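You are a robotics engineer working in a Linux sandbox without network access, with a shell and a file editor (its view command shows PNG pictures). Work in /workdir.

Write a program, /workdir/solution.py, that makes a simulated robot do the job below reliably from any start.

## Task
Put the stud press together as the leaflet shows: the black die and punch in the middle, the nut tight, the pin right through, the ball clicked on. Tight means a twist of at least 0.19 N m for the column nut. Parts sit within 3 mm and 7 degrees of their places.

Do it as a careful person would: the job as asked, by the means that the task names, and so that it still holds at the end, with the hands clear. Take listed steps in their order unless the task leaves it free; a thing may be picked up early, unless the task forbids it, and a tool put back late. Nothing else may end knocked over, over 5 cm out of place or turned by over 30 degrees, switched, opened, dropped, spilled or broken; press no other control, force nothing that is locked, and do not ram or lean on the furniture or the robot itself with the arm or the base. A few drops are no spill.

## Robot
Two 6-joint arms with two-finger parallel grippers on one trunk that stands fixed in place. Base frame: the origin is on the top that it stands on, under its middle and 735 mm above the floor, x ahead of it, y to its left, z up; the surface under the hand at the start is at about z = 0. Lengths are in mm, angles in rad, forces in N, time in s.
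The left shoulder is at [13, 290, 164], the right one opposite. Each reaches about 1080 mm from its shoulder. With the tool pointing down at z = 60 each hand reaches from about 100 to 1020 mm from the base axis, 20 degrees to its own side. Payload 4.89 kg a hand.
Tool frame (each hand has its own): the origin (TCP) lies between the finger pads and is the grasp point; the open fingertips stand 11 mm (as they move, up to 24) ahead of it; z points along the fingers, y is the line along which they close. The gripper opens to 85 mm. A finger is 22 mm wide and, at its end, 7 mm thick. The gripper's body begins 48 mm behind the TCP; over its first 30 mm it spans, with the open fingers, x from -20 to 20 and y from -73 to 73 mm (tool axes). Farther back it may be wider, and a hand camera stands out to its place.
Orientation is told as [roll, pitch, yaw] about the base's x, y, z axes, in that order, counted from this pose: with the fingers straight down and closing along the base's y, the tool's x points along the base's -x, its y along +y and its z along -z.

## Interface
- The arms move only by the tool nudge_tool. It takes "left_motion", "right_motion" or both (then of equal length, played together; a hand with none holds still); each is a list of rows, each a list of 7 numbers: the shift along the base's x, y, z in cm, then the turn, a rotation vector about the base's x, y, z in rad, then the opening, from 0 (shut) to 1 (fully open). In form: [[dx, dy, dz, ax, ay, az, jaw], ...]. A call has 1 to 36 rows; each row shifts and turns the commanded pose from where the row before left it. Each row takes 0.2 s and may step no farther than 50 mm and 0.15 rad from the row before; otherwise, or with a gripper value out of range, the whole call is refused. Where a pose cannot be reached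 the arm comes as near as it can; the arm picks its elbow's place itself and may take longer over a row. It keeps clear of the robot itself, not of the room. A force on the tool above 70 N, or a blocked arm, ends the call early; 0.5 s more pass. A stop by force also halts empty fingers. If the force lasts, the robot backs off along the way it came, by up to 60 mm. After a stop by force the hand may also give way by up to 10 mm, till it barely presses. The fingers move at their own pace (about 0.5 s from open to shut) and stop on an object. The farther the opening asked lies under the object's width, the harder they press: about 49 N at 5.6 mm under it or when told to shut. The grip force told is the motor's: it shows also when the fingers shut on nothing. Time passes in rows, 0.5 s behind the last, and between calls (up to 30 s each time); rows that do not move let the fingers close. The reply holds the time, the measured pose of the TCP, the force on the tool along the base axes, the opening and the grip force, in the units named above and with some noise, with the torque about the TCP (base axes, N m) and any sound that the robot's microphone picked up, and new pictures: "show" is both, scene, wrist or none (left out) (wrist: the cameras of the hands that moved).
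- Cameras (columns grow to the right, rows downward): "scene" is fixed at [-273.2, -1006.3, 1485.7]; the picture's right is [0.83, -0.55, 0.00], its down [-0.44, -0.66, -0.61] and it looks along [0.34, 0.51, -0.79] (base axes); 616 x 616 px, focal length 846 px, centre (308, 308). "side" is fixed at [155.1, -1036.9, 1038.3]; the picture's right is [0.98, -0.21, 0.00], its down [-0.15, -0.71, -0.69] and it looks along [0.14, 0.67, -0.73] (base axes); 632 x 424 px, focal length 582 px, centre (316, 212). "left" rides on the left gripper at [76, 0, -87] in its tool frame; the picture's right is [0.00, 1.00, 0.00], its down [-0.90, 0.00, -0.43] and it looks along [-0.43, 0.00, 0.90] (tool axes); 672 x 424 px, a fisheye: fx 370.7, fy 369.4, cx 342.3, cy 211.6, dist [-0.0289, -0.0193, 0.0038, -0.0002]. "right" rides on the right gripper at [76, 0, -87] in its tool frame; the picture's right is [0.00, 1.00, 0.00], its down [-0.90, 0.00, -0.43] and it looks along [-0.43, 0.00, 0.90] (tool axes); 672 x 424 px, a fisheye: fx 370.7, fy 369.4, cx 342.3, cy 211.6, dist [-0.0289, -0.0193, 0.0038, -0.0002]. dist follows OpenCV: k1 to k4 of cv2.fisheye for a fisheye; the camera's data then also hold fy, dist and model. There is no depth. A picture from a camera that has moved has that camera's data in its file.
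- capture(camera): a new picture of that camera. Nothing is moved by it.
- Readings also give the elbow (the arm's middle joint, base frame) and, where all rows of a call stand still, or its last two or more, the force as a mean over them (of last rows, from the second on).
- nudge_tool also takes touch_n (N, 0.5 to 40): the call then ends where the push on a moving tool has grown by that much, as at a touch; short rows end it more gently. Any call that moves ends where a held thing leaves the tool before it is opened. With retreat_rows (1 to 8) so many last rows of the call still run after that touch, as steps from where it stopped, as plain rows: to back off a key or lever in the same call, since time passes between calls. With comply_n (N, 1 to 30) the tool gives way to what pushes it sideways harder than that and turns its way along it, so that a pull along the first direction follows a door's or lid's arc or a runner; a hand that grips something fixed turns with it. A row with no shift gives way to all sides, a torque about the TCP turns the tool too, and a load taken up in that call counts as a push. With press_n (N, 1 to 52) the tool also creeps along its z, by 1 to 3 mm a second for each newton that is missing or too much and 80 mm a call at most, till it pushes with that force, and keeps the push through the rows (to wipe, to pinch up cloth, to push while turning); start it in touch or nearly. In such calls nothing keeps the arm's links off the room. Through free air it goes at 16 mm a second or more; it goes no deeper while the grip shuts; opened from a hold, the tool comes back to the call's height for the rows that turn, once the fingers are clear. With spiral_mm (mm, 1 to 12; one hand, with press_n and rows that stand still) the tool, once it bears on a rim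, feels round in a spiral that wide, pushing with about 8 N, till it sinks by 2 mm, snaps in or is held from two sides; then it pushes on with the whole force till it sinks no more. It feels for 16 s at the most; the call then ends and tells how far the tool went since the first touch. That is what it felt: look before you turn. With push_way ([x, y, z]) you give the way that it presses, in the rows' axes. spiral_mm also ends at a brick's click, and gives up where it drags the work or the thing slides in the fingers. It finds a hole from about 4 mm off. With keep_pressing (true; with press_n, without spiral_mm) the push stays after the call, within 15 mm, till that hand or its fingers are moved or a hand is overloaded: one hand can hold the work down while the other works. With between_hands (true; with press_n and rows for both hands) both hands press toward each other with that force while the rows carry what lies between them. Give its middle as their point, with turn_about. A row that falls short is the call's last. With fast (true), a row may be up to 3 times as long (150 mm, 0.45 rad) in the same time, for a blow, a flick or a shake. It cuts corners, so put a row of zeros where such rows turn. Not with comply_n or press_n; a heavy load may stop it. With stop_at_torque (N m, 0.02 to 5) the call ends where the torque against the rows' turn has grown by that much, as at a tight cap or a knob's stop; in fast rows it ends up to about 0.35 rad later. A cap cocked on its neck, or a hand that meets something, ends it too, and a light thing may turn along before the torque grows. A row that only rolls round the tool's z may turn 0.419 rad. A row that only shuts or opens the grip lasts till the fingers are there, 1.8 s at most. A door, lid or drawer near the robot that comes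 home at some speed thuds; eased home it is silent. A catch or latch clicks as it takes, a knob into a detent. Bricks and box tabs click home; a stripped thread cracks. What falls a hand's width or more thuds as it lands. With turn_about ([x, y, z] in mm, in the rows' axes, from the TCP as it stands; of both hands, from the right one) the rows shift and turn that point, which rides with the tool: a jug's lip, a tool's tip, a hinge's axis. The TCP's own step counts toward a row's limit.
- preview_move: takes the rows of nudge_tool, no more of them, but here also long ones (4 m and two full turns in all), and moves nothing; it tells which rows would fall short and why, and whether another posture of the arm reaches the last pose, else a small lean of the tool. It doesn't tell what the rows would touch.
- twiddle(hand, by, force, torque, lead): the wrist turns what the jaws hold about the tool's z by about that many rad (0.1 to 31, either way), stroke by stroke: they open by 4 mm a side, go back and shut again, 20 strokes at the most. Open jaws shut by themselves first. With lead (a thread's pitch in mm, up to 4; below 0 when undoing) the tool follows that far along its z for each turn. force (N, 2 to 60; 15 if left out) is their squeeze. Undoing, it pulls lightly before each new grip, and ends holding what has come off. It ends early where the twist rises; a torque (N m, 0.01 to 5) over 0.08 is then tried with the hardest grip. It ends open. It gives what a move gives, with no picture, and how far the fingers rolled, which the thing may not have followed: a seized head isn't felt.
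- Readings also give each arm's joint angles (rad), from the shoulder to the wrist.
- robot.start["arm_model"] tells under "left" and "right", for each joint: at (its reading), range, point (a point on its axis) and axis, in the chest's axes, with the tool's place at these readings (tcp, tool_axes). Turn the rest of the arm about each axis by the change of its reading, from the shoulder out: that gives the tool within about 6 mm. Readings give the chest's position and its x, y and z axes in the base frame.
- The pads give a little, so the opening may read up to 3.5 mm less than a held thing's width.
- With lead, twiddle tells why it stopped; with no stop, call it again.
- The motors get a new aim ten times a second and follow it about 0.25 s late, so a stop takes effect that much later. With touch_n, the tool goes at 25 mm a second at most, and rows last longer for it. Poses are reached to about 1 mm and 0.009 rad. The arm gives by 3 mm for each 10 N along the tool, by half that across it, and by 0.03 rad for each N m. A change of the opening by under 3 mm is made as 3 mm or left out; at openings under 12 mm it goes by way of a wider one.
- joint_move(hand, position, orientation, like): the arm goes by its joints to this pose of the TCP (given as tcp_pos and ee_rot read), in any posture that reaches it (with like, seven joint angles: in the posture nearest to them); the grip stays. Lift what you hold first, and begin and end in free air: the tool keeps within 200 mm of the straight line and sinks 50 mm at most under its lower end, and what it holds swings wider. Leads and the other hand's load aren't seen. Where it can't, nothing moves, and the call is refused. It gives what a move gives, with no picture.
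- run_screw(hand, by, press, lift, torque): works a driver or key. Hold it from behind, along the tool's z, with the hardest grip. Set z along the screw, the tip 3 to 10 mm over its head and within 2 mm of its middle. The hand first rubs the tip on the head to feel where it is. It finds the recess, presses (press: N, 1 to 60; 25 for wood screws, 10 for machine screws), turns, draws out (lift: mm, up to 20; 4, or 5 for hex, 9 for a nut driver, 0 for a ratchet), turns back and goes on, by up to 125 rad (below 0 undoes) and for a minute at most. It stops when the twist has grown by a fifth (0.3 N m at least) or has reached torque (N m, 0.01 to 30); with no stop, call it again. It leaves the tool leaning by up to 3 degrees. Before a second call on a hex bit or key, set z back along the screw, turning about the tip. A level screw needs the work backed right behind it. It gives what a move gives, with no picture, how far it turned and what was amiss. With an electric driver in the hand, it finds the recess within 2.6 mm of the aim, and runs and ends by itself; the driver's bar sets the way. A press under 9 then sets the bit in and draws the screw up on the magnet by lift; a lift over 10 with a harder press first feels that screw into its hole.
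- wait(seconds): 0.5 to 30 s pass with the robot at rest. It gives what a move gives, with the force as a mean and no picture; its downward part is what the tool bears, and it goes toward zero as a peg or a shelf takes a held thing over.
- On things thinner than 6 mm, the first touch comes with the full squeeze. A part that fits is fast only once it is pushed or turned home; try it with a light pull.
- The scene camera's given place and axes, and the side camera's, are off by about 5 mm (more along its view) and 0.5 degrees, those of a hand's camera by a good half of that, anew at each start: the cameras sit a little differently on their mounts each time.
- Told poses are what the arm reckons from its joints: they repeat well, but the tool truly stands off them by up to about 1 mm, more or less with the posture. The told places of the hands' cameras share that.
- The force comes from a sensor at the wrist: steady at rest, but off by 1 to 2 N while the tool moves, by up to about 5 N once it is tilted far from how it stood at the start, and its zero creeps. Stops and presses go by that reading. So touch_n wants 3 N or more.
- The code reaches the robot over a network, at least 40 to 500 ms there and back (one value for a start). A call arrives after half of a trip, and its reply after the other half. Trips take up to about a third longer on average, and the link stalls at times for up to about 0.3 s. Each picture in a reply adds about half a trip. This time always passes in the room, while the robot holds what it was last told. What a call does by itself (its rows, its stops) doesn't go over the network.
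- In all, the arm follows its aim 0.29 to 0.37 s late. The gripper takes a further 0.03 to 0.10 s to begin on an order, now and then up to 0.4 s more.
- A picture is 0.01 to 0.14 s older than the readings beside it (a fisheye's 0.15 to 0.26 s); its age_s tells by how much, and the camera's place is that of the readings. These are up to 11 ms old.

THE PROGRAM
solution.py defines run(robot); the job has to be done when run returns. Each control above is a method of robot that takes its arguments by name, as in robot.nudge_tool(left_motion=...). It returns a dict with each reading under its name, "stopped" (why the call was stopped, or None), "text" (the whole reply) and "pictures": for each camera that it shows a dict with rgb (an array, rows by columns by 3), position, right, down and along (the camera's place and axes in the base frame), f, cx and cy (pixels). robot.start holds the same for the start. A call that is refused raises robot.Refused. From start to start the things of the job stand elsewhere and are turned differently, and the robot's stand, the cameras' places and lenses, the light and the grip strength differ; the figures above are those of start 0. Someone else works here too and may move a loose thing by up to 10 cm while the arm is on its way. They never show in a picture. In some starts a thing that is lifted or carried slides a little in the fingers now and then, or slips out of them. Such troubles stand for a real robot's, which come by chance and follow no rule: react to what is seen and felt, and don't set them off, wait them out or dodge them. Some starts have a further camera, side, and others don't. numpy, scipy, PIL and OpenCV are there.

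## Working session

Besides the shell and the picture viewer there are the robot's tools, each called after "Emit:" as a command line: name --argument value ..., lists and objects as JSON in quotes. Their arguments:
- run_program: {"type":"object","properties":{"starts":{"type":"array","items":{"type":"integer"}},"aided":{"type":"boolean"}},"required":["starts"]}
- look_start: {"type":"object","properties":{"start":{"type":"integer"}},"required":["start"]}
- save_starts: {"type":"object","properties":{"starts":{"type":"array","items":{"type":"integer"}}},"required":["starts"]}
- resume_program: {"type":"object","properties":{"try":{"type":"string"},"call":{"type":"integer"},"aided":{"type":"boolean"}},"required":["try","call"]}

Start 0 reads:
clock: 0.0
left_tcp_pos: [551.9, 99.3, 261.7]
left_ee_rot: [0.0, 0.0, 0.0]
left_wrist_force: [0.0, 0.0, 0.0]
left_wrist_torque: [0.0, 0.0, 0.0]
left_width: 85.2
left_finger_force: 0.0
left_joint angles: [0.347, 0.206, 0.0, 1.559, 1.766, 1.571, 0.347]
left_elbow: [139.8, 384.0, 580.1]
right_tcp_pos: [618.6, -441.8, 280.4]
right_ee_rot: [0.002, 0.001, -0.002]
right_wrist_force: [0.0, 0.0, 0.0]
right_wrist_torque: [0.0, 0.0, 0.0]
right_width: 85.2
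right_finger_force: 0.0
right_joint angles: [-0.281, 0.133, 0.0, 1.599, 1.728, 1.569, -0.279]
right_elbow: [115.9, -429.0, 584.9]
chest position: [-0.2, 0.1, 164.1]
chest axes: [[1.0, 0.0, 0.0], [0.0, 1.0, 0.0], [0.0, 0.0, 1.0]]
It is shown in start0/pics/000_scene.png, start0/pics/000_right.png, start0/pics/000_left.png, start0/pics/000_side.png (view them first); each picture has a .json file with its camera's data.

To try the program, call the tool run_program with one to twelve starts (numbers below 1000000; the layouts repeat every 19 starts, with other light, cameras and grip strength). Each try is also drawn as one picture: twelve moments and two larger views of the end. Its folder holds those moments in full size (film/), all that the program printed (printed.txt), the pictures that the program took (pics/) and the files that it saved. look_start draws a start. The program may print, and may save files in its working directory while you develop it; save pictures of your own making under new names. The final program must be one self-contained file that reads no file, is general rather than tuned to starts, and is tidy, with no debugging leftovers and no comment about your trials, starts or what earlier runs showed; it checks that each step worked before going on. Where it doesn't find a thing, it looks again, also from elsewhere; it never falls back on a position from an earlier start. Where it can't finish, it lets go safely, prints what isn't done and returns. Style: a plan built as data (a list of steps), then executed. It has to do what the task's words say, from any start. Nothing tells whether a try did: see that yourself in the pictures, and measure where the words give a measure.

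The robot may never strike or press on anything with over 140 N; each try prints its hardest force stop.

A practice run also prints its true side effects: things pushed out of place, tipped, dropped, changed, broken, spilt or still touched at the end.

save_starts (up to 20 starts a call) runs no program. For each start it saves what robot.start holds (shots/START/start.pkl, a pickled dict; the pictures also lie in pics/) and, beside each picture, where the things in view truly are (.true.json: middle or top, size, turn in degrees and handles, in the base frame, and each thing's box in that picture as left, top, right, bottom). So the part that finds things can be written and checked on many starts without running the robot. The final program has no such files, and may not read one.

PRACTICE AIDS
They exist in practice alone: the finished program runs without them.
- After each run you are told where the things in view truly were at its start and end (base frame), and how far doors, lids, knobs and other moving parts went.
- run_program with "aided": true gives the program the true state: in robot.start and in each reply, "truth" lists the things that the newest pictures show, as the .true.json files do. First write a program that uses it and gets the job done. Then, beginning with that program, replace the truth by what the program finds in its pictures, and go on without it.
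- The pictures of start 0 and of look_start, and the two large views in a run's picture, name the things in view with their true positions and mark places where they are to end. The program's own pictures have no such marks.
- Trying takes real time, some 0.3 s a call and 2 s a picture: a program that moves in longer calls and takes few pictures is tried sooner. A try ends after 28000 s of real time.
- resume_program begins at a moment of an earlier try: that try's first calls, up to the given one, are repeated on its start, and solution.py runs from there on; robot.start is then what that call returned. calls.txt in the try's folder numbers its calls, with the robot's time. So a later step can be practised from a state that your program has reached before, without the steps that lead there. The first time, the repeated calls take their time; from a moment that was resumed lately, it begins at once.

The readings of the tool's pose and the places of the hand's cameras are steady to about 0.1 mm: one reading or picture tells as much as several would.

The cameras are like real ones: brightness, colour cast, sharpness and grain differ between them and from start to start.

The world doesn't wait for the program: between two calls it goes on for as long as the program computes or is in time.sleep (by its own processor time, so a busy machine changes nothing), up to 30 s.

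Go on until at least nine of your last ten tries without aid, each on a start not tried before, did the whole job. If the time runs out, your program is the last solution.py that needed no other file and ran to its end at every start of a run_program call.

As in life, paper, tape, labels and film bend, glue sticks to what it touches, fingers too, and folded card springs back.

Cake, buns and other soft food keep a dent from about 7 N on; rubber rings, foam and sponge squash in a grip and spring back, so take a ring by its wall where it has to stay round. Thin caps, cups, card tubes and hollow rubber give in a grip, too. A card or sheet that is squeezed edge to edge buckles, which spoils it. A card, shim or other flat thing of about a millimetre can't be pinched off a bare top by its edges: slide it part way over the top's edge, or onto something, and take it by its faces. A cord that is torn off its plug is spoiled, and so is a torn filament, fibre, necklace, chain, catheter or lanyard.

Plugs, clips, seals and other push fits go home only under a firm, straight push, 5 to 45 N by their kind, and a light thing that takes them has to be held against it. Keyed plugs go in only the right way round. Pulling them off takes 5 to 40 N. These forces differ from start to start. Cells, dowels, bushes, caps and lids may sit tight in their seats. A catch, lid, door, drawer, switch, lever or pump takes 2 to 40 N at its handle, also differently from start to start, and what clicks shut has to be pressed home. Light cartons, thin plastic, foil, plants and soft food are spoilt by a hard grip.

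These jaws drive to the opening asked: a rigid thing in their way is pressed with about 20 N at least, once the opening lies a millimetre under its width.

```bash
cd /workdir; ls -laR . | head -60; cat start0/pics/*.json
```

```text
.:
total 16
drwxr-xr-x  4 agent agent 4096 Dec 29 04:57 .
drwxr-xr-x 22 root  root  4096 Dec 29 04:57 ..
drwxr-xr-x  2 agent agent 4096 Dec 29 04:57 pics
drwxr-xr-x  3 agent agent 4096 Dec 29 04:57 start0

./pics:
total 8
drwxr-xr-x 2 agent agent 4096 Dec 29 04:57 .
drwxr-xr-x 4 agent agent 4096 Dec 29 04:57 ..

./start0:
total 12
drwxr-xr-x 3 agent agent 4096 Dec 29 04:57 .
drwxr-xr-x 4 agent agent 4096 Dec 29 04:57 ..
drwxr-xr-x 2 agent agent 4096 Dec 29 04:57 pics

./start0/pics:
total 1748
drwxr-xr-x 2 agent agent   4096 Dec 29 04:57 .
drwxr-xr-x 3 agent agent   4096 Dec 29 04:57 ..
-rw-r--r-- 1 agent agent    267 Jan  1  1970 000_left.json
-rw-r--r-- 1 agent agent 402145 Jan  1  1970 000_left.png
-rw-r--r-- 1 agent agent    268 Jan  1  1970 000_right.json
-rw-r--r-- 1 agent agent 390891 Jan  1  1970 000_right.png
-rw-r--r-- 1 agent agent    199 Jan  1  1970 000_scene.json
-rw-r--r-- 1 agent agent 545703 Jan  1  1970 000_scene.png
-rw-r--r-- 1 agent agent    197 Jan  1  1970 000_side.json
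-rw-r--r-- 1 agent agent 416269 Jan  1  1970 000_side.png
{"position": [475.3, 100.3, 349.3], "right": [-0.0004, 1.0, -0.0], "down": [0.9033, 0.0004, 0.4291], "along": [0.4291, 0.0001, -0.9033], "f": 370.7, "cx": 342.3, "cy": 211.6, "fy": 369.4, "dist": [-0.0289, -0.0193, 0.0038, -0.0002], "model": "fisheye", "age_s": 0.24}{"position": [543.6, -442.1, 367.8], "right": [0.0013, 1.0, 0.002], "down": [0.9039, -0.002, 0.4276], "along": [0.4276, 0.0013, -0.9039], "f": 370.7, "cx": 342.3, "cy": 211.6, "fy": 369.4, "dist": [-0.0289, -0.0193, 0.0038, -0.0002], "model": "fisheye", "age_s": 0.22}{"position": [-273.2, -1006.3, 1485.7], "right": [0.8338, -0.5521, 0.0], "down": [-0.4369, -0.6597, -0.6115], "along": [0.3376, 0.5098, -0.7912], "f": 846.2, "cx": 308.0, "cy": 308.0, "age_s": 0.081}{"position": [155.1, -1036.9, 1038.3], "right": [0.9785, -0.2063, 0.0], "down": [-0.1496, -0.7097, -0.6884], "along": [0.142, 0.6736, -0.7253], "f": 582.5, "cx": 316.0, "cy": 212.0, "age_s": 0.078}
```

View /workdir/start0/pics/000_scene.png

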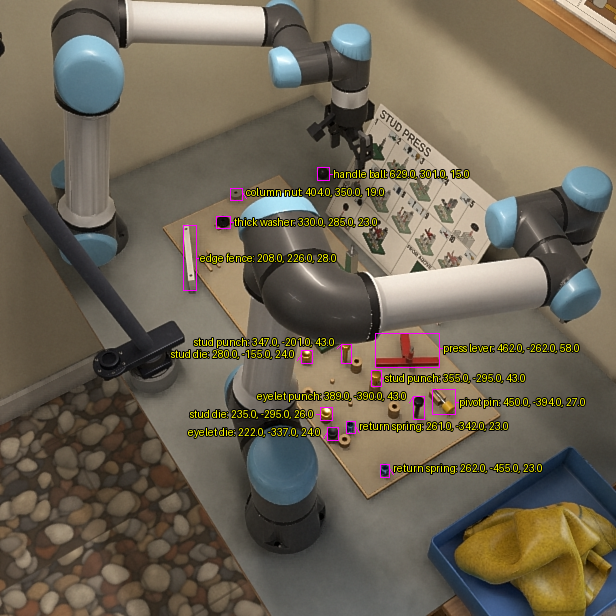

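View /workdir/start0/pics/000_right.png

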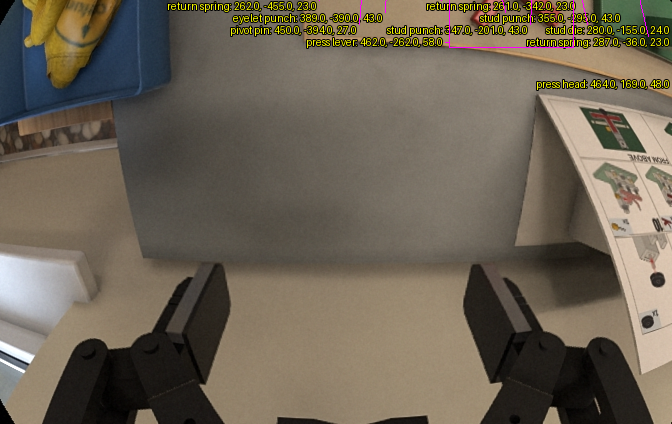

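View /workdir/start0/pics/000_left.png

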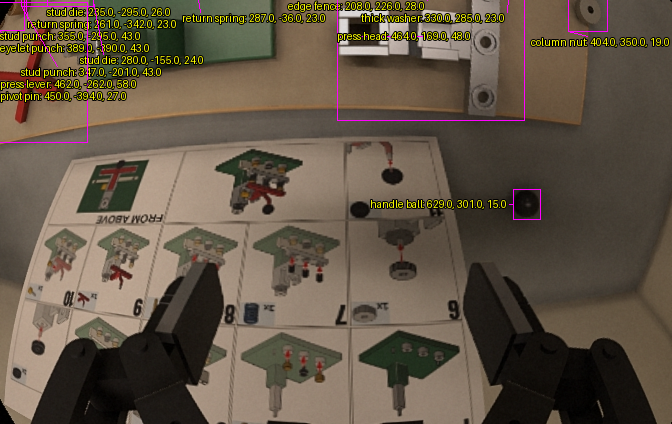

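View /workdir/start0/pics/000_side.png

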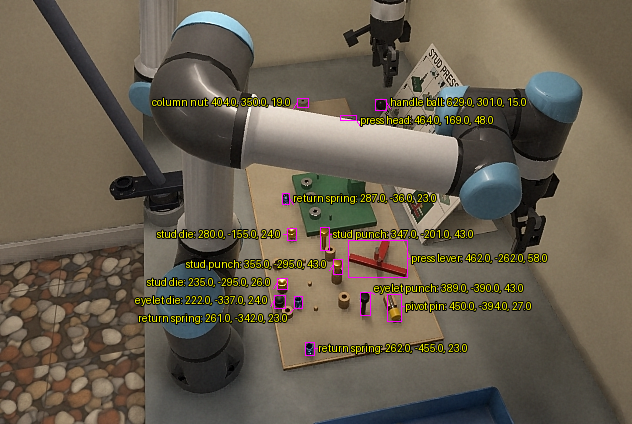

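Emit:
save_starts --starts '[0,1,2,3,4,5,6,7,8,9,10,11,12,13,14,15,16,17,18]'

```text
shots/0: start.pkl, pics/000_scene.true.json, pics/000_right.true.json, pics/000_left.true.json, pics/000_side.true.json
shots/1: start.pkl, pics/000_scene.true.json, pics/000_right.true.json, pics/000_left.true.json, pics/000_side.true.json
shots/2: start.pkl, pics/000_scene.true.json, pics/000_right.true.json, pics/000_left.true.json, pics/000_side.true.json
shots/3: start.pkl, pics/000_scene.true.json, pics/000_right.true.json, pics/000_left.true.json, pics/000_side.true.json
shots/4: start.pkl, pics/000_scene.true.json, pics/000_right.true.json, pics/000_left.true.json, pics/000_side.true.json
shots/5: start.pkl, pics/000_scene.true.json, pics/000_right.true.json, pics/000_left.true.json, pics/000_side.true.json
shots/6: start.pkl, pics/000_scene.true.json, pics/000_right.true.json, pics/000_left.true.json, pics/000_side.true.json
shots/7: start.pkl, pics/000_scene.true.json, pics/000_right.true.json, pics/000_left.true.json, pics/000_side.true.json
shots/8: start.pkl, pics/000_scene.true.json, pics/000_right.true.json, pics/000_left.true.json, pics/000_side.true.json
shots/9: start.pkl, pics/000_scene.true.json, pics/000_right.true.json, pics/000_left.true.json, pics/000_side.true.json
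shots/10: start.pkl, pics/000_scene.true.json, pics/000_right.true.json, pics/000_left.true.json, pics/000_side.true.json
shots/11: start.pkl, pics/000_scene.true.json, pics/000_right.true.json, pics/000_left.true.json, pics/000_side.true.json
shots/12: start.pkl, pics/000_scene.true.json, pics/000_right.true.json, pics/000_left.true.json, pics/000_side.true.json
shots/13: start.pkl, pics/000_scene.true.json, pics/000_right.true.json, pics/000_left.true.json, pics/000_side.true.json
shots/14: start.pkl, pics/000_scene.true.json, pics/000_right.true.json, pics/000_left.true.json, pics/000_side.true.json
shots/15: start.pkl, pics/000_scene.true.json, pics/000_right.true.json, pics/000_left.true.json, pics/000_side.true.json
shots/16: start.pkl, pics/000_scene.true.json, pics/000_right.true.json, pics/000_left.true.json, pics/000_side.true.json
shots/17: start.pkl, pics/000_scene.true.json, pics/000_right.true.json, pics/000_left.true.json, pics/000_side.true.json
shots/18: start.pkl, pics/000_scene.true.json, pics/000_right.true.json, pics/000_left.true.json, pics/000_side.true.json
```

```bash
cd /workdir; nproc; free -g; python3 -V; python3 -c "
import numpy, scipy, cv2, PIL; print(numpy.__version__, scipy.__version__, cv2.__version__, PIL.__version__)"; pip list 2>/dev/null | head -80
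```

```text
2
               total        used        free      shared  buff/cache   available
Mem:               3           0           3           0           0           3
Swap:              0           0           0
Python 3.13.15
2.3.5 1.16.1 4.12.0 12.3.0
```

```bash
cd /workdir; ls shots/0 shots/0/pics; cat shots/0/pics/000_scene.true.json; echo; cat shots/0/pics/000_side.true.json; python3 -c "
import pickle
d=pickle.load(open('shots/0/start.pkl','rb'))
for k,v in d.items():
    if k!='pictures': print(k,':',v)
"
```

```text
shots/0:
pics
start.pkl

shots/0/pics:
000_left.json
000_left.png
000_left.true.json
000_right.json
000_right.png
000_right.true.json
000_scene.json
000_scene.png
000_scene.true.json
000_side.json
000_side.png
000_side.true.json
{"time_s": 0.0, "things": [{"name": "edge fence", "centre": [208.0, 226.0, 28.0], "size": [172.0, 14.0, 34.0], "yaw": -114.0, "tilt": 0, "foot_top_z": [11.0, 45.0], "box": [183, 225, 196, 290]}, {"name": "press head", "centre": [464.0, 169.0, 48.0], "size": [140.0, 145.0, 73.0], "yaw": -179.0, "tilt": 0, "foot_top_z": [11.0, 84.0]}, {"name": "thick washer", "centre": [330.0, 285.0, 23.0], "size": [34.0, 34.0, 7.0], "yaw": -90.0, "tilt": 0, "foot_top_z": [19.0, 26.0], "box": [216, 216, 230, 228]}, {"name": "stud die", "centre": [235.0, -295.0, 26.0], "size": [22.0, 22.0, 26.0], "yaw": -90.0, "tilt": 0, "foot_top_z": [13.0, 39.0], "box": [320, 407, 332, 420]}, {"name": "return spring", "centre": [261.0, -342.0, 23.0], "size": [17.0, 17.0, 24.0], "yaw": -19.0, "tilt": 0, "foot_top_z": [11.0, 35.0], "box": [346, 421, 355, 433]}, {"name": "stud punch", "centre": [355.0, -295.0, 43.0], "size": [20.0, 20.0, 64.0], "yaw": -90.0, "tilt": 0, "foot_top_z": [11.0, 75.0], "box": [371, 370, 381, 386]}, {"name": "eyelet die", "centre":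 [222.0, -337.0, 24.0], "size": [22.0, 22.0, 26.0], "yaw": 94.0, "tilt": 0, "foot_top_z": [11.0, 37.0], "box": [327, 427, 338, 440]}, {"name": "return spring", "centre": [262.0, -455.0, 23.0], "size": [17.0, 17.0, 24.0], "yaw": 112.0, "tilt": 0, "foot_top_z": [11.0, 35.0], "box": [380, 464, 389, 477]}, {"name": "eyelet punch", "centre": [389.0, -390.0, 43.0], "size": [20.0, 20.0, 64.0], "yaw": -178.0, "tilt": 0, "foot_top_z": [11.0, 75.0], "box": [413, 396, 424, 419]}, {"name": "stud die", "centre": [280.0, -155.0, 24.0], "size": [22.0, 22.0, 26.0], "yaw": 42.0, "tilt": 0, "foot_top_z": [11.0, 37.0], "box": [301, 350, 312, 363]}, {"name": "return spring", "centre": [287.0, -36.0, 23.0], "size": [17.0, 17.0, 24.0], "yaw": 105.0, "tilt": 0, "foot_top_z": [11.0, 35.0]}, {"name": "stud punch", "centre": [347.0, -201.0, 43.0], "size": [20.0, 20.0, 64.0], "yaw": 8.0, "tilt": 0, "foot_top_z": [11.0, 75.0], "box": [341, 344, 351, 363]}, {"name": "press lever", "centre": [462.0, -262.0, 58.0], "size": [132.0, 99.0, 93.0], "yaw": -32.0, "tilt": 0, "foot_top_z": [11.0, 104.0], "box": [375, 333, 439, 367]}, {"name": "pivot pin", "centre": [450.0, -394.0, 27.0], "size": [21.0, 21.0, 60.0], "yaw": 24.0, "tilt": 91, "foot_top_z": [16.0, 39.0], "box": [432, 389, 455, 414]}, {"name": "column nut", "centre": [404.0, 350.0, 19.0], "size": [31.0, 31.0, 15.0], "yaw": 77.0, "tilt": 0, "foot_top_z": [11.0, 26.0], "box": [230, 188, 242, 200]}, {"name": "handle ball", "centre": [629.0, 301.0, 15.0], "size": [33.0, 33.0, 29.0], "yaw": -58.0, "tilt": 0, "foot_top_z": [0.0, 29.0], "box": [317, 167, 329, 180]}]}
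{"time_s": 0.0, "things": [{"name": "edge fence", "centre": [208.0, 226.0, 28.0], "size": [172.0, 14.0, 34.0], "yaw": -114.0, "tilt": 0, "foot_top_z": [11.0, 45.0]}, {"name": "press head", "centre": [464.0, 169.0, 48.0], "size": [140.0, 145.0, 73.0], "yaw": -179.0, "tilt": 0, "foot_top_z": [11.0, 84.0], "box": [340, 115, 356, 120]}, {"name": "thick washer", "centre": [330.0, 285.0, 23.0], "size": [34.0, 34.0, 7.0], "yaw": -90.0, "tilt": 0, "foot_top_z": [19.0, 26.0]}, {"name": "stud die", "centre": [235.0, -295.0, 26.0], "size": [22.0, 22.0, 26.0], "yaw": -90.0, "tilt": 0, "foot_top_z": [13.0, 39.0], "box": [277, 278, 287, 289]}, {"name": "return spring", "centre": [261.0, -342.0, 23.0], "size": [17.0, 17.0, 24.0], "yaw": -19.0, "tilt": 0, "foot_top_z": [11.0, 35.0], "box": [294, 296, 302, 308]}, {"name": "stud punch", "centre": [355.0, -295.0, 43.0], "size": [20.0, 20.0, 64.0], "yaw": -90.0, "tilt": 0, "foot_top_z": [11.0, 75.0], "box": [333, 259, 342, 274]}, {"name": "eyelet die", "centre": [222.0, -337.0, 24.0], "size": [22.0, 22.0, 26.0], "yaw": 94.0, "tilt": 0, "foot_top_z": [11.0, 37.0], "box": [274, 295, 285, 308]}, {"name": "return spring", "centre": [262.0, -455.0, 23.0], "size": [17.0, 17.0, 24.0], "yaw": 112.0, "tilt": 0, "foot_top_z": [11.0, 35.0], "box": [305, 342, 314, 355]}, {"name": "eyelet punch", "centre": [389.0, -390.0, 43.0], "size": [20.0, 20.0, 64.0], "yaw": -178.0, "tilt": 0, "foot_top_z": [11.0, 75.0], "box": [360, 292, 370, 315]}, {"name": "stud die", "centre": [280.0, -155.0, 24.0], "size": [22.0, 22.0, 26.0], "yaw": 42.0, "tilt": 0, "foot_top_z": [11.0, 37.0], "box": [287, 228, 296, 240]}, {"name": "return spring", "centre": [287.0, -36.0, 23.0], "size": [17.0, 17.0, 24.0], "yaw": 105.0, "tilt": 0, "foot_top_z": [11.0, 35.0], "box": [282, 193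, 289, 204]}, {"name": "stud punch", "centre": [347.0, -201.0, 43.0], "size": [20.0, 20.0, 64.0], "yaw": 8.0, "tilt": 0, "foot_top_z": [11.0, 75.0], "box": [320, 227, 329, 250]}, {"name": "press lever", "centre": [462.0, -262.0, 58.0], "size": [132.0, 99.0, 93.0], "yaw": -32.0, "tilt": 0, "foot_top_z": [11.0, 104.0], "box": [348, 240, 407, 277]}, {"name": "pivot pin", "centre": [450.0, -394.0, 27.0], "size": [21.0, 21.0, 60.0], "yaw": 24.0, "tilt": 91, "foot_top_z": [16.0, 39.0], "box": [387, 294, 401, 321]}, {"name": "column nut", "centre": [404.0, 350.0, 19.0], "size": [31.0, 31.0, 15.0], "yaw": 77.0, "tilt": 0, "foot_top_z": [11.0, 26.0], "box": [297, 98, 308, 107]}, {"name": "handle ball", "centre": [629.0, 301.0, 15.0], "size": [33.0, 33.0, 29.0], "yaw": -58.0, "tilt": 0, "foot_top_z": [0.0, 29.0], "box": [375, 99, 386, 110]}]}stopped : None
text : clock: 0.0
left_tcp_pos: [551.9, 99.3, 261.7]
left_ee_rot: [0.0, 0.0, 0.0]
left_wrist_force: [0.0, 0.0, 0.0]
left_wrist_torque: [0.0, 0.0, 0.0]
left_width: 85.2
left_finger_force: 0.0
left_joint angles: [0.347, 0.206, 0.0, 1.559, 1.766, 1.571, 0.347]
left_elbow: [139.8, 384.0, 580.1]
right_tcp_pos: [618.6, -441.8, 280.4]
right_ee_rot: [0.002, 0.001, -0.002]
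right_wrist_force: [0.0, 0.0, 0.0]
right_wrist_torque: [0.0, 0.0, 0.0]
right_width: 85.2
right_finger_force: 0.0
right_joint angles: [-0.281, 0.133, 0.0, 1.599, 1.728, 1.569, -0.279]
right_elbow: [115.9, -429.0, 584.9]
chest position: [-0.2, 0.1, 164.1]
chest axes: [[1.0, 0.0, 0.0], [0.0, 1.0, 0.0], [0.0, 0.0, 1.0]]
clock : 0.0
left_tcp_pos : [551.9, 99.3, 261.7]
left_ee_rot : [0.0, 0.0, 0.0]
left_wrist_force : [0.0, 0.0, 0.0]
left_wrist_torque : [0.0, 0.0, 0.0]
left_width : 85.2
left_finger_force : 0.0
left_joint angles : [0.347, 0.206, 0.0, 1.559, 1.766, 1.571, 0.347]
left_elbow : [139.8, 384.0, 580.1]
right_tcp_pos : [618.6, -441.8, 280.4]
right_ee_rot : [0.002, 0.001, -0.002]
right_wrist_force : [0.0, 0.0, 0.0]
right_wrist_torque : [0.0, 0.0, 0.0]
right_width : 85.2
right_finger_force : 0.0
right_joint angles : [-0.281, 0.133, 0.0, 1.599, 1.728, 1.569, -0.279]
right_elbow : [115.9, -429.0, 584.9]
chest position : [-0.2, 0.1, 164.1]
chest axes : [[1.0, 0.0, 0.0], [0.0, 1.0, 0.0], [0.0, 0.0, 1.0]]
arm_model : {'left': {'at': [0.34732, 0.20665, 0.0, 1.5591, 1.7654, 1.57062, 0.34732], 'range': [[-2.96706, 2.96706], [-1.65806, 1.95477], [0.0, 0.0], [0.03491, 2.86234], [-1.15192, 4.76475], [-2.96706, 2.96706], [-3.05433, 3.05433]], 'point': [[60.0, 420.0, 0.0], [13.0, 290.2, 0.0], [13.0, 290.2, 0.0], [139.6, 383.7, 416.0], [501.2, 252.8, 340.1], [457.9, 133.4, 340.1], [551.9, 99.3, 240.0]], 'axis': [[0.0, 0.0, -1.0], [0.3405, 0.9403, 0.0], [0.0, 0.0, 0.0], [0.3405, 0.9403, 0.0], [-0.3405, -0.9403, 0.0], [0.9403, -0.3405, -0.0004], [0.0004, 0.0, 1.0]], 'slides': [False, False, False, False, False, False, False], 'tcp': [551.9, 99.3, 98.0], 'tool_axes': [[-1.0, 0.0001, 0.0004], [0.0001, 1.0, 0.0], [-0.0004, 0.0, -1.0]]}, 'right': {'at': [-0.28135, 0.13282, 0.0, 1.5982, 1.7284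, 1.56992, -0.27908], 'range': [[-2.96706, 2.96706], [-1.65806, 1.95477], [0.0, 0.0], [0.03491, 2.86234], [-1.15192, 4.76475], [-2.96706, 2.96706], [-3.05433, 3.05433]], 'point': [[60.0, -420.0, 0.0], [98.3, -287.4, 0.0], [98.3, -287.4, 0.0], [116.0, -428.9, 421.3], [487.8, -536.3, 358.7], [523.1, -414.3, 358.7], [618.9, -441.9, 258.5]], 'axis': [[0.0, 0.0, 1.0], [0.2776, 0.9607, 0.0], [0.0, 0.0, 0.0], [0.2776, 0.9607, 0.0], [-0.2776, -0.9607, 0.0], [-0.9607, 0.2776, 0.0026], [-0.0022, 0.0016, -1.0]], 'slides': [False, False, False, False, False, False, False], 'tcp': [618.6, -441.7, 116.4], 'tool_axes': [[-1.0, 0.0022, 0.0022], [0.0022, 1.0, 0.0016], [-0.0022, 0.0016, -1.0]]}}
```

```bash
cd /workdir; cat > truth_list.py <<'E'
import json,glob,sys,pickle
for s in range(19):
    seen={}
    for f in sorted(glob.glob(f'shots/{s}/pics/*.true.json')):
        for t in json.load(open(f))['things']:
            seen[(t['name'],tuple(t['centre']))]=t
    d=pickle.load(open(f'shots/{s}/start.pkl','rb'))
    print('== start',s,list(d['pictures']),d['left_tcp_pos'],d['right_tcp_pos'],d['chest position'])
    for k in sorted(seen):
        t=seen[k]
        print('   ',t['name'],t['centre'],t['size'],t['yaw'],t['tilt'],t['foot_top_z'],{a:b for a,b in t.items() if a not in('name','centre','size','yaw','tilt','foot_top_z','box')} or '')
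E
python3 truth_list.py | head -120
```

```text
== start 0 ['scene', 'right', 'left', 'side'] [551.9, 99.3, 261.7] [618.6, -441.8, 280.4] [-0.2, 0.1, 164.1]
    column nut [404.0, 350.0, 19.0] [31.0, 31.0, 15.0] 77.0 0 [11.0, 26.0] 
    edge fence [208.0, 226.0, 28.0] [172.0, 14.0, 34.0] -114.0 0 [11.0, 45.0] 
    eyelet die [222.0, -337.0, 24.0] [22.0, 22.0, 26.0] 94.0 0 [11.0, 37.0] 
    eyelet punch [389.0, -390.0, 43.0] [20.0, 20.0, 64.0] -178.0 0 [11.0, 75.0] 
    handle ball [629.0, 301.0, 15.0] [33.0, 33.0, 29.0] -58.0 0 [0.0, 29.0] 
    pivot pin [450.0, -394.0, 27.0] [21.0, 21.0, 60.0] 24.0 91 [16.0, 39.0] 
    press head [464.0, 169.0, 48.0] [140.0, 145.0, 73.0] -179.0 0 [11.0, 84.0] 
    press lever [462.0, -262.0, 58.0] [132.0, 99.0, 93.0] -32.0 0 [11.0, 104.0] 
    return spring [261.0, -342.0, 23.0] [17.0, 17.0, 24.0] -19.0 0 [11.0, 35.0] 
    return spring [262.0, -455.0, 23.0] [17.0, 17.0, 24.0] 112.0 0 [11.0, 35.0] 
    return spring [287.0, -36.0, 23.0] [17.0, 17.0, 24.0] 105.0 0 [11.0, 35.0] 
    stud die [235.0, -295.0, 26.0] [22.0, 22.0, 26.0] -90.0 0 [13.0, 39.0] 
    stud die [280.0, -155.0, 24.0] [22.0, 22.0, 26.0] 42.0 0 [11.0, 37.0] 
    stud punch [347.0, -201.0, 43.0] [20.0, 20.0, 64.0] 8.0 0 [11.0, 75.0] 
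    stud punch [355.0, -295.0, 43.0] [20.0, 20.0, 64.0] -90.0 0 [11.0, 75.0] 
    thick washer [330.0, 285.0, 23.0] [34.0, 34.0, 7.0] -90.0 0 [19.0, 26.0] 
== start 1 ['scene', 'right', 'left', 'side'] [587.6, 179.9, 283.3] [510.5, -233.4, 363.2] [-0.1, -0.0, 164.0]
    column nut [442.0, 404.0, 19.0] [31.0, 31.0, 15.0] -166.0 0 [11.0, 26.0] 
    edge fence [208.0, 159.0, 28.0] [172.0, 14.0, 34.0] 79.0 0 [11.0, 45.0] 
    eyelet die [241.0, -283.0, 24.0] [22.0, 22.0, 26.0] 61.0 0 [11.0, 37.0] 
    eyelet punch [375.0, -270.0, 43.0] [20.0, 20.0, 64.0] -19.0 0 [11.0, 75.0] 
    handle ball [507.0, 363.0, 26.0] [33.0, 33.0, 29.0] -166.0 0 [11.0, 40.0] 
    pivot pin [449.0, -294.0, 27.0] [21.0, 21.0, 60.0] 24.0 91 [16.0, 39.0] 
    press head [373.0, 245.0, 48.0] [140.0, 145.0, 73.0] 73.0 0 [11.0, 84.0] 
    press lever [467.0, -170.0, 58.0] [132.0, 99.0, 93.0] -90.0 0 [11.0, 104.0] 
    return spring [208.0, 46.0, 23.0] [17.0, 17.0, 24.0] 169.0 0 [11.0, 35.0] 
    return spring [220.0, -240.0, 23.0] [17.0, 17.0, 24.0] 12.0 0 [11.0, 35.0] 
    return spring [505.0, -297.0, 23.0] [17.0, 17.0, 24.0] 52.0 0 [11.0, 35.0] 
    stud die [235.0, -195.0, 26.0] [22.0, 22.0, 26.0] -90.0 0 [13.0, 39.0] 
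    stud die [291.0, -60.0, 24.0] [22.0, 22.0, 26.0] 3.0 0 [11.0, 37.0] 
    stud punch [328.0, -97.0, 43.0] [20.0, 20.0, 64.0] 96.0 0 [11.0, 75.0] 
    stud punch [355.0, -195.0, 43.0] [20.0, 20.0, 64.0] -90.0 0 [11.0, 75.0] 
    thick washer [330.0, 385.0, 23.0] [34.0, 34.0, 7.0] -90.0 0 [19.0, 26.0] 
== start 2 ['scene', 'right', 'left', 'side'] [561.0, 11.2, 332.8] [581.5, -467.9, 330.8] [-0.0, 0.2, 164.0]
    column nut [392.0, 317.0, 19.0] [31.0, 31.0, 15.0] 2.0 0 [11.0, 26.0] 
    edge fence [89.0, 92.0, 17.0] [172.0, 14.0, 34.0] -79.0 0 [0.0, 34.0] 
    eyelet die [190.0, -343.0, 24.0] [22.0, 22.0, 26.0] -81.0 0 [11.0, 37.0] 
    eyelet punch [282.0, -309.0, 43.0] [20.0, 20.0, 64.0] -20.0 0 [11.0, 75.0] 
    handle ball [477.0, 330.0, 26.0] [33.0, 33.0, 29.0] 149.0 0 [11.0, 40.0] 
    pivot pin [399.0, -344.0, 27.0] [21.0, 21.0, 60.0] 24.0 91 [16.0, 39.0] 
    press head [364.0, 205.0, 48.0] [140.0, 145.0, 73.0] -90.0 0 [11.0, 84.0] 
    press lever [409.0, -219.0, 58.0] [132.0, 99.0, 93.0] -90.0 0 [11.0, 104.0] 
    return spring [215.0, -72.0, 23.0] [17.0, 17.0, 24.0] 138.0 0 [11.0, 35.0] 
    return spring [357.0, -450.0, 8.0] [17.0, 17.0, 24.0] 177.0 90 [-3.0, 19.0] 
    return spring [474.0, -94.0, 23.0] [17.0, 17.0, 24.0] 61.0 0 [11.0, 35.0] 
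    stud die [185.0, -180.0, 26.0] [22.0, 22.0, 26.0] -90.0 0 [13.0, 39.0] 
    stud die [194.0, -266.0, 24.0] [22.0, 22.0, 26.0] -147.0 0 [11.0, 37.0] 
    stud punch [279.0, -157.0, 43.0] [20.0, 20.0, 64.0] 70.0 0 [11.0, 75.0] 
    stud punch [305.0, -245.0, 43.0] [20.0, 20.0, 64.0] -90.0 0 [11.0, 75.0] 
    thick washer [280.0, 335.0, 23.0] [34.0, 34.0, 7.0] -90.0 0 [19.0, 26.0] 
== start 3 ['scene', 'right', 'left', 'side'] [543.3, 138.7, 310.3] [553.0, -470.8, 273.2] [0.0, 0.1, 164.1]
    column nut [463.0, 383.0, 8.0] [31.0, 31.0, 15.0] 26.0 0 [0.0, 15.0] 
    edge fence [189.0, 286.0, 26.0] [172.0, 14.0, 34.0] 162.0 6 [0.0, 53.0] 
    eyelet die [269.0, -379.0, 24.0] [22.0, 22.0, 26.0] 102.0 0 [11.0, 37.0] 
    eyelet punch [314.0, -339.0, 43.0] [20.0, 20.0, 64.0] 176.0 0 [11.0, 75.0] 
    handle ball [519.0, 350.0, 26.0] [33.0, 33.0, 29.0] -112.0 0 [11.0, 40.0] 
    pivot pin [449.0, -394.0, 27.0] [21.0, 21.0, 60.0] 24.0 91 [16.0, 39.0] 
    press head [414.0, 155.0, 48.0] [140.0, 145.0, 73.0] -90.0 0 [11.0, 84.0] 
    press lever [467.0, -270.0, 58.0] [132.0, 99.0, 93.0] -90.0 0 [11.0, 104.0] 
    return spring [210.0, -65.0, 23.0] [17.0, 17.0, 24.0] -132.0 0 [11.0, 35.0] 
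    return spring [422.0, -492.0, 12.0] [17.0, 17.0, 24.0] 75.0 0 [0.0, 24.0] 
    return spring [508.0, -412.0, 23.0] [17.0, 17.0, 24.0] 152.0 0 [11.0, 35.0] 
    stud die [243.0, -325.0, 20.0] [22.0, 22.0, 26.0] -95.0 64 [3.0, 38.0] 
    stud die [257.0, -159.0, 24.0] [22.0, 22.0, 26.0] 81.0 0 [11.0, 37.0] 
    stud punch [355.0, -295.0, 43.0] [20.0, 20.0, 64.0] -90.0 0 [11.0, 75.0] 
    stud punch [355.0, -230.0, 43.0] [20.0, 20.0, 64.0] -90.0 0 [11.0, 75.0] 
    thick washer [330.0, 285.0, 23.0] [34.0, 34.0, 7.0] -90.0 0 [19.0, 26.0] 
== start 4 ['scene', 'right', 'left', 'side'] [552.1, 94.6, 311.9] [500.5, -370.4, 293.3] [-0.2, 0.0, 164.1]
    column nut [429.0, 423.0, 10.0] [31.0, 31.0, 15.0] 161.0 17 [-3.0, 23.0] 
    edge fence [156.0, 181.0, 17.0] [172.0, 14.0, 34.0] -118.0 0 [0.0, 34.0] 
    eyelet die [331.0, -329.0, 24.0] [22.0, 22.0, 26.0] -77.0 0 [11.0, 37.0] 
    eyelet punch [385.0, -335.0, 43.0] [20.0, 20.0, 64.0] -142.0 0 [11.0, 75.0] 
    handle ball [591.0, 290.0, 15.0] [33.0, 33.0, 29.0] -5.0 77 [-9.0, 40.0] 
    pivot pin [450.0, -344.0, 27.0] [21.0, 21.0, 60.0] 24.0 91 [16.0, 39.0] 
    press head [414.0, 205.0, 48.0] [140.0, 145.0, 73.0] -90.0 0 [11.0, 84.0] 
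    press lever [559.0, -316.0, 53.0] [132.0, 99.0, 93.0] -165.0 11 [-8.0, 115.0] 
    return spring [289.0, -152.0, 23.0] [17.0, 17.0, 24.0] 14.0 0 [11.0, 35.0] 
    return spring [446.0, -439.0, 12.0] [17.0, 17.0, 24.0] 65.0 0 [0.0, 24.0] 
    return spring [525.0, -414.0, 23.0] [17.0, 17.0, 24.0] -115.0 0 [11.0, 35.0] 
    stud die [235.0, -245.0, 26.0] [22.0, 22.0, 26.0] -90.0 0 [13.0, 39.0] 
    stud die [235.0, -180.0, 26.0] [22.0, 22.0, 26.0] -90.0 0 [13.0, 39.0] 
    stud punch [355.0, -245.0, 43.0] [20.0, 20.0, 64.0] -90.0 0 [11.0, 75.0] 
    stud punch [355.0, -180.0, 43.0] [20.0, 20.0, 64.0] -90.0 0 [11.0, 75.0] 
    thick washer [330.0, 335.0, 23.0] [34.0, 34.0, 7.0] -90.0 0 [19.0, 26.0] 
== start 5 ['scene', 'right', 'left', 'side'] [560.5, 22.4, 347.1] [558.4, -491.4, 260.1] [0.0, 0.2, 164.1]
    column nut [386.0, 307.0, 19.0] [31.0, 31.0, 15.0] 148.0 0 [11.0, 26.0] 
    edge fence [225.0, 138.0, 28.0] [172.0, 14.0, 34.0] 26.0 0 [11.0, 45.0] 
    eyelet die [218.0, -334.0, 20.0] [22.0, 22.0, 26.0] 68.0 65 [1.0, 40.0] 
    eyelet punch [405.0, -370.0, 43.0] [20.0, 20.0, 64.0] 122.0 0 [11.0, 75.0] 
    handle ball [492.0, 398.0, 14.0] [33.0, 33.0, 29.0] 18.0 141 [-10.0, 38.0] 
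    pivot pin [450.0, -394.0, 27.0] [21.0, 21.0, 60.0] 24.0 91 [16.0, 39.0] 
    press head [414.0, 155.0, 48.0] [140.0, 145.0, 73.0] -90.0 0 [11.0, 84.0] 
    press lever [456.0, -233.0, 58.0] [132.0, 99.0, 93.0] 177.0 0 [11.0, 104.0] 
    return spring [377.0, -445.0, 23.0] [17.0, 17.0, 24.0] 2.0 0 [11.0, 35.0] 
    return spring [512.0, -414.0, 23.0] [17.0, 17.0, 24.0] 38.0 0 [11.0, 35.0] 
    return spring [547.0, -391.0, 12.0] [17.0, 17.0, 24.0] 94.0 0 [0.0, 24.0] 
    stud die [235.0, -295.0, 26.0] [22.0, 22.0, 26.0] -90.0 0 [13.0, 39.0] 
    stud die [235.0, -230.0, 26.0] [22.0, 22.0, 26.0] -90.0 0 [13.0, 39.0] 
    stud punch [349.0, -318.0, 43.0] [20.0, 20.0, 64.0] 11.0 0 [11.0, 75.0] 
    stud punch [355.0, -230.0, 43.0] [20.0, 20.0, 64.0] -90.0 0 [11.0, 75.0] 
    thick washer [330.0, 285.0, 23.0] [34.0, 34.0, 7.0] -90.0 0 [19.0, 26.0] 
== start 6 ['scene', 'right', 'left', 'side'] [473.6, 33.4, 301.3] [458.2, -438.8, 330.0] [-0.2, -0.1, 163.9]
    column nut [445.0, 323.0, 19.0] [31.0, 31.0, 15.0] -142.0 0 [11.0, 26.0] 
    edge fence [233.0, 98.0, 28.0] [172.0, 14.0, 34.0] 100.0 0 [11.0, 45.0] 
    eyelet die [262.0, -382.0, 24.0] [22.0, 22.0, 26.0] 162.0 0 [11.0, 37.0] 
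    eyelet punch [348.0, -343.0, 43.0] [20.0, 20.0, 64.0] 75.0 0 [11.0, 75.0] 
    handle ball [604.0, 297.0, 15.0] [33.0, 33.0, 29.0] 83.0 77 [-9.0, 40.0] 
    pivot pin [449.0, -394.0, 27.0] [21.0, 21.0, 60.0] 21.0 91 [16.0, 39.0] 
    press head [352.0, 160.0, 48.0] [140.0, 145.0, 73.0] 102.0 0 [11.0, 84.0] 
    press lever [467.0, -270.0, 58.0] [132.0, 99.0, 93.0] -90.0 0 [11.0, 104.0] 
    return spring [275.0, -447.0, 23.0] [17.0, 17.0, 24.0] -107.0 0 [11.0, 35.0] 
    return spring [391.0, -262.0, 23.0] [17.0, 17.0, 24.0] 123.0 0 [11.0, 35.0] 
    return spring [534.0, -386.0, 23.0] [17.0, 17.0, 24.0] -170.0 0 [11.0, 35.0] 
    stud die [264.0, -298.0, 24.0] [22.0, 22.0, 26.0] -171.0 0 [11.0, 37.0] 
    stud die [279.0, -180.0, 24.0] [22.0, 22.0, 26.0] -14.0 0 [11.0, 37.0] 
    stud punch [345.0, -204.0, 43.0] [20.0, 20.0, 64.0] 31.0 0 [11.0, 75.0] 
    stud punch [355.0, -295.0, 43.0] [20.0, 20.0, 64.0] -90.0 0 [11.0, 75.0] 
    thick washer [330.0, 285.0, 23.0] [34.0, 34.0, 7.0] -90.0 0 [19.0, 26.0] 
== start 7 ['scene', 'right', 'left', 'side'] [559.4, 40.6, 363.1] [515.5, -318.1, 291.1] [-0.0, -0.2, 164.1]Traceback (most recent call last):
  File "/workdir/truth_list.py", line 8, in <module>
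    print('== start',s,list(d['pictures']),d['left_tcp_pos'],d['right_tcp_pos'],d['chest position'])
    ~~~~~^^^^^^^^^^^^^^^^^^^^^^^^^^^^^^^^^^^^^^^^^^^^^^^^^^^^^^^^^^^^^^^^^^^^^^^^^^^^^^^^^^^^^^^^^^^
BrokenPipeError: [Errno 32] Broken pipe
```

Emit:
look_start --start 1

```text
clock: 0.0
left_tcp_pos: [587.6, 179.9, 283.3]
left_ee_rot: [0.0, 0.0, 0.0]
left_wrist_force: [0.0, 0.0, 0.0]
left_wrist_torque: [0.0, 0.0, 0.0]
left_width: 85.1
left_finger_force: 0.0
left_joint angles: [0.194, 0.18, 0.0, 1.536, 1.716, 1.571, 0.194]
left_elbow: [132.9, 397.8, 581.6]
right_tcp_pos: [510.5, -233.4, 363.2]
right_ee_rot: [0.002, -0.002, -0.004]
right_wrist_force: [0.0, 0.0, 0.0]
right_wrist_torque: [0.0, 0.0, 0.0]
right_width: 85.1
right_finger_force: 0.0
right_joint angles: [0.113, -0.056, 0.0, 1.585, 1.531, 1.569, 0.117]
right_elbow: [36.0, -416.0, 588.0]
chest position: [-0.1, -0.0, 164.0]
chest axes: [[1.0, -0.0002, 0.0], [0.0002, 1.0, 0.0], [0.0, 0.0, 1.0]]
pictures: runs/002_start1/pics/000_scene.png, runs/002_start1/pics/000_right.png, runs/002_start1/pics/000_left.png, runs/002_start1/pics/000_side.png
```

```bash
cd /workdir; python3 truth_list.py > truth_all.txt; sed -n 120,400p truth_all.txt | sed 's/\.0//g' | awk '{$1=$1};1' | sed -E 's/\[[0-9]+, [0-9]+, [0-9]+\] (-?[0-9]+ -?[0-9]+ \[)/\1/' | awk '/^==/{print; next}{printf "%s | ", $0}END{print ""}'
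```

```text
== start 7 ['scene', 'right', 'left', 'side'] [559.4, 40.6, 363.1] [515.5, -318.1, 291.1] [-0, -0.2, 164.1]
column nut [346, 359, 19] 89 0 [11, 26] | edge fence [111, 69, 7] -85 90 [0, 14] | eyelet die [142, -265, 13] -134 0 [0, 26] | eyelet punch [321, -282, 43] 79 0 [11, 75] | handle ball [465, 353, 26] -2 0 [11, 40] | pivot pin [400, -344, 27] 24 91 [16, 39] | press head [400, 186, 48] 85 0 [11, 84] | press lever [417, -220, 58] -90 0 [11, 104] | return spring [135, -55, 8] -91 90 [-3, 19] | return spring [447, -378, 23] -135 0 [11, 35] | return spring [469, 22, 23] -159 0 [11, 35] | stud die [147, -128, 13] -160 0 [0, 26] | stud die [210, -228, 20] 158 65 [1, 40] | stud punch [232, -92, 43] -154 0 [11, 75] | stud punch [305, -245, 43] -90 0 [11, 75] | thick washer [280, 335, 23] -90 0 [19, 26] | == start 8 ['scene', 'right', 'left', 'side'] [552.1, 100.7, 329.3] [479.5, -387.7, 325.3] [-0.1, 0, 164]
column nut [387, 376, 19] -176 0 [11, 26] | edge fence [281, 190, 28] -114 0 [11, 45] | eyelet die [220, -276, 22] 24 90 [7, 37] | eyelet punch [374, -297, 43] 14 0 [11, 75] | handle ball [575, 466, 14] -160 141 [-12, 40] | pivot pin [449, -344, 27] 24 91 [16, 39] | press head [431, 229, 48] -179 0 [11, 84] | press lever [325, -439, 57] -81 9 [-1, 114] | return spring [246, -130, 23] 155 0 [11, 35] | return spring [293, -262, 23] -123 0 [11, 35] | return spring [427, -150, 23] -18 0 [11, 35] | stud die [235, -245, 26] -90 0 [13, 39] | stud die [235, -180, 26] -90 0 [13, 39] | stud punch [355, -245, 43] -90 0 [11, 75] | stud punch [355, -180, 43] -90 0 [11, 75] | thick washer [330, 335, 23] -90 0 [19, 26] | == start 9 ['scene', 'right', 'left', 'side'] [622.2, 257.3, 295.8] [514.3, -224.2, 348.9] [-0.1, 0.1, 164]
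column nut [460, 467, 14] -149 54 [-9, 36] | edge fence [187, 174, 25] 60 10 [0, 50] | eyelet die [235, -260, 26] -90 0 [13, 39] | eyelet punch [388, -254, 43] -15 0 [11, 75] | handle ball [616, 382, 15] 94 77 [-9, 40] | pivot pin [449, -294, 27] 24 91 [16, 39] | press head [421, 253, 48] -155 0 [11, 84] | press lever [467, -170, 58] -90 0 [11, 104] | return spring [245, -58, 23] -72 0 [11, 35] | return spring [247, -335, 23] 114 0 [11, 35] | return spring [391, -155, 23] -1 0 [11, 35] | stud die [235, -195, 26] -90 0 [13, 39] | stud die [235, -130, 26] -90 0 [13, 39] | stud punch [355, -195, 43] -90 0 [11, 75] | stud punch [355, -130, 43] -90 0 [11, 75] | thick washer [330, 385, 23] -90 0 [19, 26] | == start 10 ['scene', 'right', 'left', 'side'] [388, 4.1, 358.5] [497.1, -561.2, 278.5] [0.2, -0.1, 164.1]
column nut [391, 371, 10] 16 19 [-4, 23] | edge fence [208, 57, 28] -79 0 [11, 45] | eyelet die [258, -323, 24] 115 0 [11, 37] | eyelet punch [342, -338, 43] -96 0 [11, 75] | handle ball [562, 359, 15] -87 77 [-9, 40] | pivot pin [399, -394, 27] 24 91 [16, 39] | press head [395, 154, 48] -31 0 [11, 84] | press lever [417, -270, 58] -90 0 [11, 104] | return spring [313, -490, 12] -26 0 [0, 24] | return spring [380, -452, 23] -20 0 [11, 35] | return spring [470, -98, 23] 146 0 [11, 35] | stud die [185, -295, 26] -90 0 [13, 39] | stud die [185, -230, 26] -90 0 [13, 39] | stud punch [305, -295, 43] -90 0 [11, 75] | stud punch [305, -230, 43] -90 0 [11, 75] | thick washer [280, 285, 23] -90 0 [19, 26] | == start 11 ['scene', 'right', 'left', 'side'] [523.7, 200.1, 303.4] [648.4, -307.1, 276.1] [-0.1, -0.1, 164.1]
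column nut [414, 365, 19] -54 0 [11, 26] | edge fence [163, 295, 24] -6 5 [0, 49] | eyelet die [218, -325, 24] 8 0 [11, 37] | eyelet punch [380, -295, 43] -43 0 [11, 75] | handle ball [491, 399, 26] 82 0 [11, 40] | pivot pin [449, -344, 27] 24 91 [16, 39] | press head [414, 205, 48] -90 0 [11, 84] | press lever [467, -220, 58] -90 0 [11, 104] | return spring [211, -132, 23] -38 0 [11, 35] | return spring [267, -346, 23] -145 0 [11, 35] | return spring [273, -65, 23] 129 0 [11, 35] | stud die [235, -245, 26] -90 0 [13, 39] | stud die [235, -180, 26] -90 0 [13, 39] | stud punch [355, -245, 43] -90 0 [11, 75] | stud punch [355, -180, 43] -90 0 [11, 75] | thick washer [330, 335, 23] -90 0 [19, 26] | == start 12 ['scene', 'right', 'left', 'side'] [556.2, 72.4, 288.9] [548, -370.4, 263.5] [-0.1, -0, 164]
column nut [386, 389, 19] -129 0 [11, 26] | edge fence [182, 242, 25] 134 7 [0, 50] | eyelet die [193, -305, 13] -84 0 [0, 26] | eyelet punch [344, -342, 43] 13 0 [11, 75] | handle ball [499, 369, 26] -94 0 [11, 40] | pivot pin [449, -344, 27] 24 91 [16, 39] | press head [368, 202, 48] -162 0 [11, 84] | press lever [557, -336, 53] 82 22 [-9, 114] | return spring [220, -390, 23] 63 0 [11, 35] | return spring [411, -315, 23] 134 0 [11, 35] | return spring [433, -450, 8] 178 90 [-3, 19] | stud die [216, -140, 24] -60 0 [11, 37] | stud die [251, -226, 24] -3 0 [11, 37] | stud punch [283, -113, 43] -5 0 [11, 75] | stud punch [334, -241, 43] 129 0 [11, 75] | thick washer [330, 335, 23] -90 0 [19, 26] | == start 13 ['scene', 'right', 'left', 'side'] [506.4, 241.4, 308.3] [571.3, -183.5, 357.6] [-0.1, 0.1, 164]
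column nut [394, 486, 19] -127 0 [11, 26] | edge fence [222, 211, 28] 41 0 [11, 45] | eyelet die [245, -238, 20] -161 64 [3, 38] | eyelet punch [298, -180, 43] 131 0 [11, 75] | handle ball [525, 459, 26] 23 0 [11, 40] | pivot pin [449, -244, 27] 24 91 [16, 39] | press head [414, 305, 48] -90 0 [11, 84] | press lever [465, -131, 58] -167 0 [11, 104] | return spring [196, -254, 12] 89 0 [0, 24] | return spring [209, -93, 23] -70 0 [11, 35] | return spring [337, -313, 23] 67 0 [11, 35] | stud die [235, -145, 26] -90 0 [13, 39] | stud die [255, -54, 20] 148 64 [3, 38] | stud punch [287, -20, 43] 34 0 [11, 75] | stud punch [355, -145, 43] -90 0 [11, 75] | thick washer [330, 435, 23] -90 0 [19, 26] | == start 14 ['scene', 'right', 'left', 'side'] [551.6, 105.3, 298.2] [561.3, -426.5, 337.1] [0.2, -0, 164.1]
column nut [469, 423, 10] 28 18 [-4, 23] | edge fence [176, 191, 25] 0 6 [0, 51] | eyelet die [262, -340, 24] 103 0 [11, 37] | eyelet punch [355, -310, 43] -90 0 [11, 75] | handle ball [584, 391, 14] -46 141 [-12, 40] | pivot pin [450, -344, 27] 24 91 [16, 39] | press head [443, 202, 48] -68 0 [11, 84] | press lever [467, -220, 58] -90 0 [11, 104] | return spring [233, 40, 23] -28 0 [11, 35] | return spring [398, -400, 23] 12 0 [11, 35] | return spring [406, -328, 23] -157 0 [11, 35] | stud die [266, -234, 20] 0 64 [3, 38] | stud die [282, -142, 24] 156 0 [11, 37] | stud punch [332, -161, 43] 134 0 [11, 75] | stud punch [344, -262, 43] -81 0 [11, 75] | thick washer [330, 335, 23] -90 0 [19, 26] | == start 15 ['scene', 'right', 'left', 'side'] [542.3, 243.9, 288.9] [582.9, -272.8, 340] [0, 0, 164.1]
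column nut [388, 425, 19] 42 0 [11, 26] | edge fence [103, 111, 23] -41 5 [0, 47] | eyelet die [142, -217, 13] -167 0 [0, 26] | eyelet punch [293, -235, 43] 119 0 [11, 75] | handle ball [473, 430, 26] 178 0 [11, 40] | pivot pin [399, -294, 27] 24 91 [16, 39] | press head [364, 255, 48] -90 0 [11, 84] | press lever [398, -171, 58] -98 0 [11, 104] | return spring [157, -108, 23] 47 0 [11, 35] | return spring [441, -300, 23] -15 0 [11, 35] | return spring [507, -340, 8] -88 90 [-3, 19] | stud die [185, -195, 26] -90 0 [13, 39] | stud die [221, -57, 24] 87 0 [11, 37] | stud punch [305, -195, 43] -90 0 [11, 75] | stud punch [305, -130, 43] -90 0 [11, 75] | thick washer [280, 385, 23] -90 0 [19, 26] | == start 16 ['scene', 'right', 'left', 'side'] [559.5, 40.6, 304.4] [636.8, -465.9, 267.1] [-0.1, 0, 163.9]
column nut [470, 313, 19] 66 0 [11, 26] | edge fence [193, 119, 27] 172 7 [0, 53] | eyelet die [211, -309, 24] -157 0 [11, 37] | eyelet punch [310, -276, 43] 81 0 [11, 75] | handle ball [529, 244, 26] -74 0 [11, 40] | pivot pin [449, -344, 27] 24 91 [16, 39] | press head [414, 205, 48] -90 0 [11, 84] | press lever [467, -220, 58] -90 0 [11, 104] | return spring [253, -358, 23] 81 0 [11, 35] | return spring [388, -170, 23] 165 0 [11, 35] | return spring [394, -389, 23] -155 0 [11, 35] | stud die [235, -245, 26] -90 0 [13, 39] | stud die [235, -180, 26] -90 0 [13, 39] | stud punch [355, -245, 43] -90 0 [11, 75] | stud punch [355, -180, 43] -90 0 [11, 75] | thick washer [330, 335, 23] -90 0 [19, 26] | == start 17 ['scene', 'right', 'left', 'side'] [545.5, 130.4, 290.3] [614.7, -345.5, 345] [0, 0.1, 163.8]
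column nut [413, 360, 19] -176 0 [11, 26] | edge fence [237, 159, 28] -56 0 [11, 45] | eyelet die [191, -336, 13] -113 0 [0, 26] | eyelet punch [321, -304, 43] -120 0 [11, 75] | handle ball [551, 363, 17] 40 20 [-4, 38] | pivot pin [450, -344, 27] 24 91 [16, 39] | press head [379, 214, 48] -91 0 [11, 84] | press lever [467, -220, 58] -90 0 [11, 104] | return spring [237, -38, 23] -111 0 [11, 35] | return spring [266, -337, 23] -52 0 [11, 35] | return spring [404, -401, 23] -128 0 [11, 35] | stud die [235, -245, 26] -90 0 [13, 39] | stud die [281, -126, 24] 13 0 [11, 37] | stud punch [355, -245, 43] -90 0 [11, 75] | stud punch [369, -205, 43] 160 0 [11, 75] | thick washer [330, 335, 23] -90 0 [19, 26] | == start 18 ['scene', 'right', 'left', 'side'] [536.1, 165.6, 260.7] [561.1, -274.7, 313.9] [0.1, -0.1, 163.9]
column nut [413, 373, 19] -141 0 [11, 26] | edge fence [176, 104, 7] 98 90 [0, 14] | eyelet die [262, -317, 24] 44 0 [11, 37] | eyelet punch [344, -340, 43] 127 0 [11, 75] | handle ball [521, 433, 16] -51 50 [-10, 42] | pivot pin [449, -344, 27] 24 91 [16, 39] | press head [439, 212, 48] -65 0 [11, 84] | press lever [464, -200, 58] 25 0 [11, 104] | return spring [183, -341, 8] -91 90 [-3, 19] | return spring [238, -147, 23] -91 0 [11, 35] | return spring [288, -139, 23] -23 0 [11, 35] | stud die [235, -245, 26] -90 0 [13, 39] | stud die [236, -94, 24] 69 0 [11, 37] | stud punch [347, -141, 43] -41 0 [11, 75] | stud punch [355, -245, 43] -90 0 [11, 75] | thick washer [330, 335, 23] -90 0 [19, 26] | 
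```

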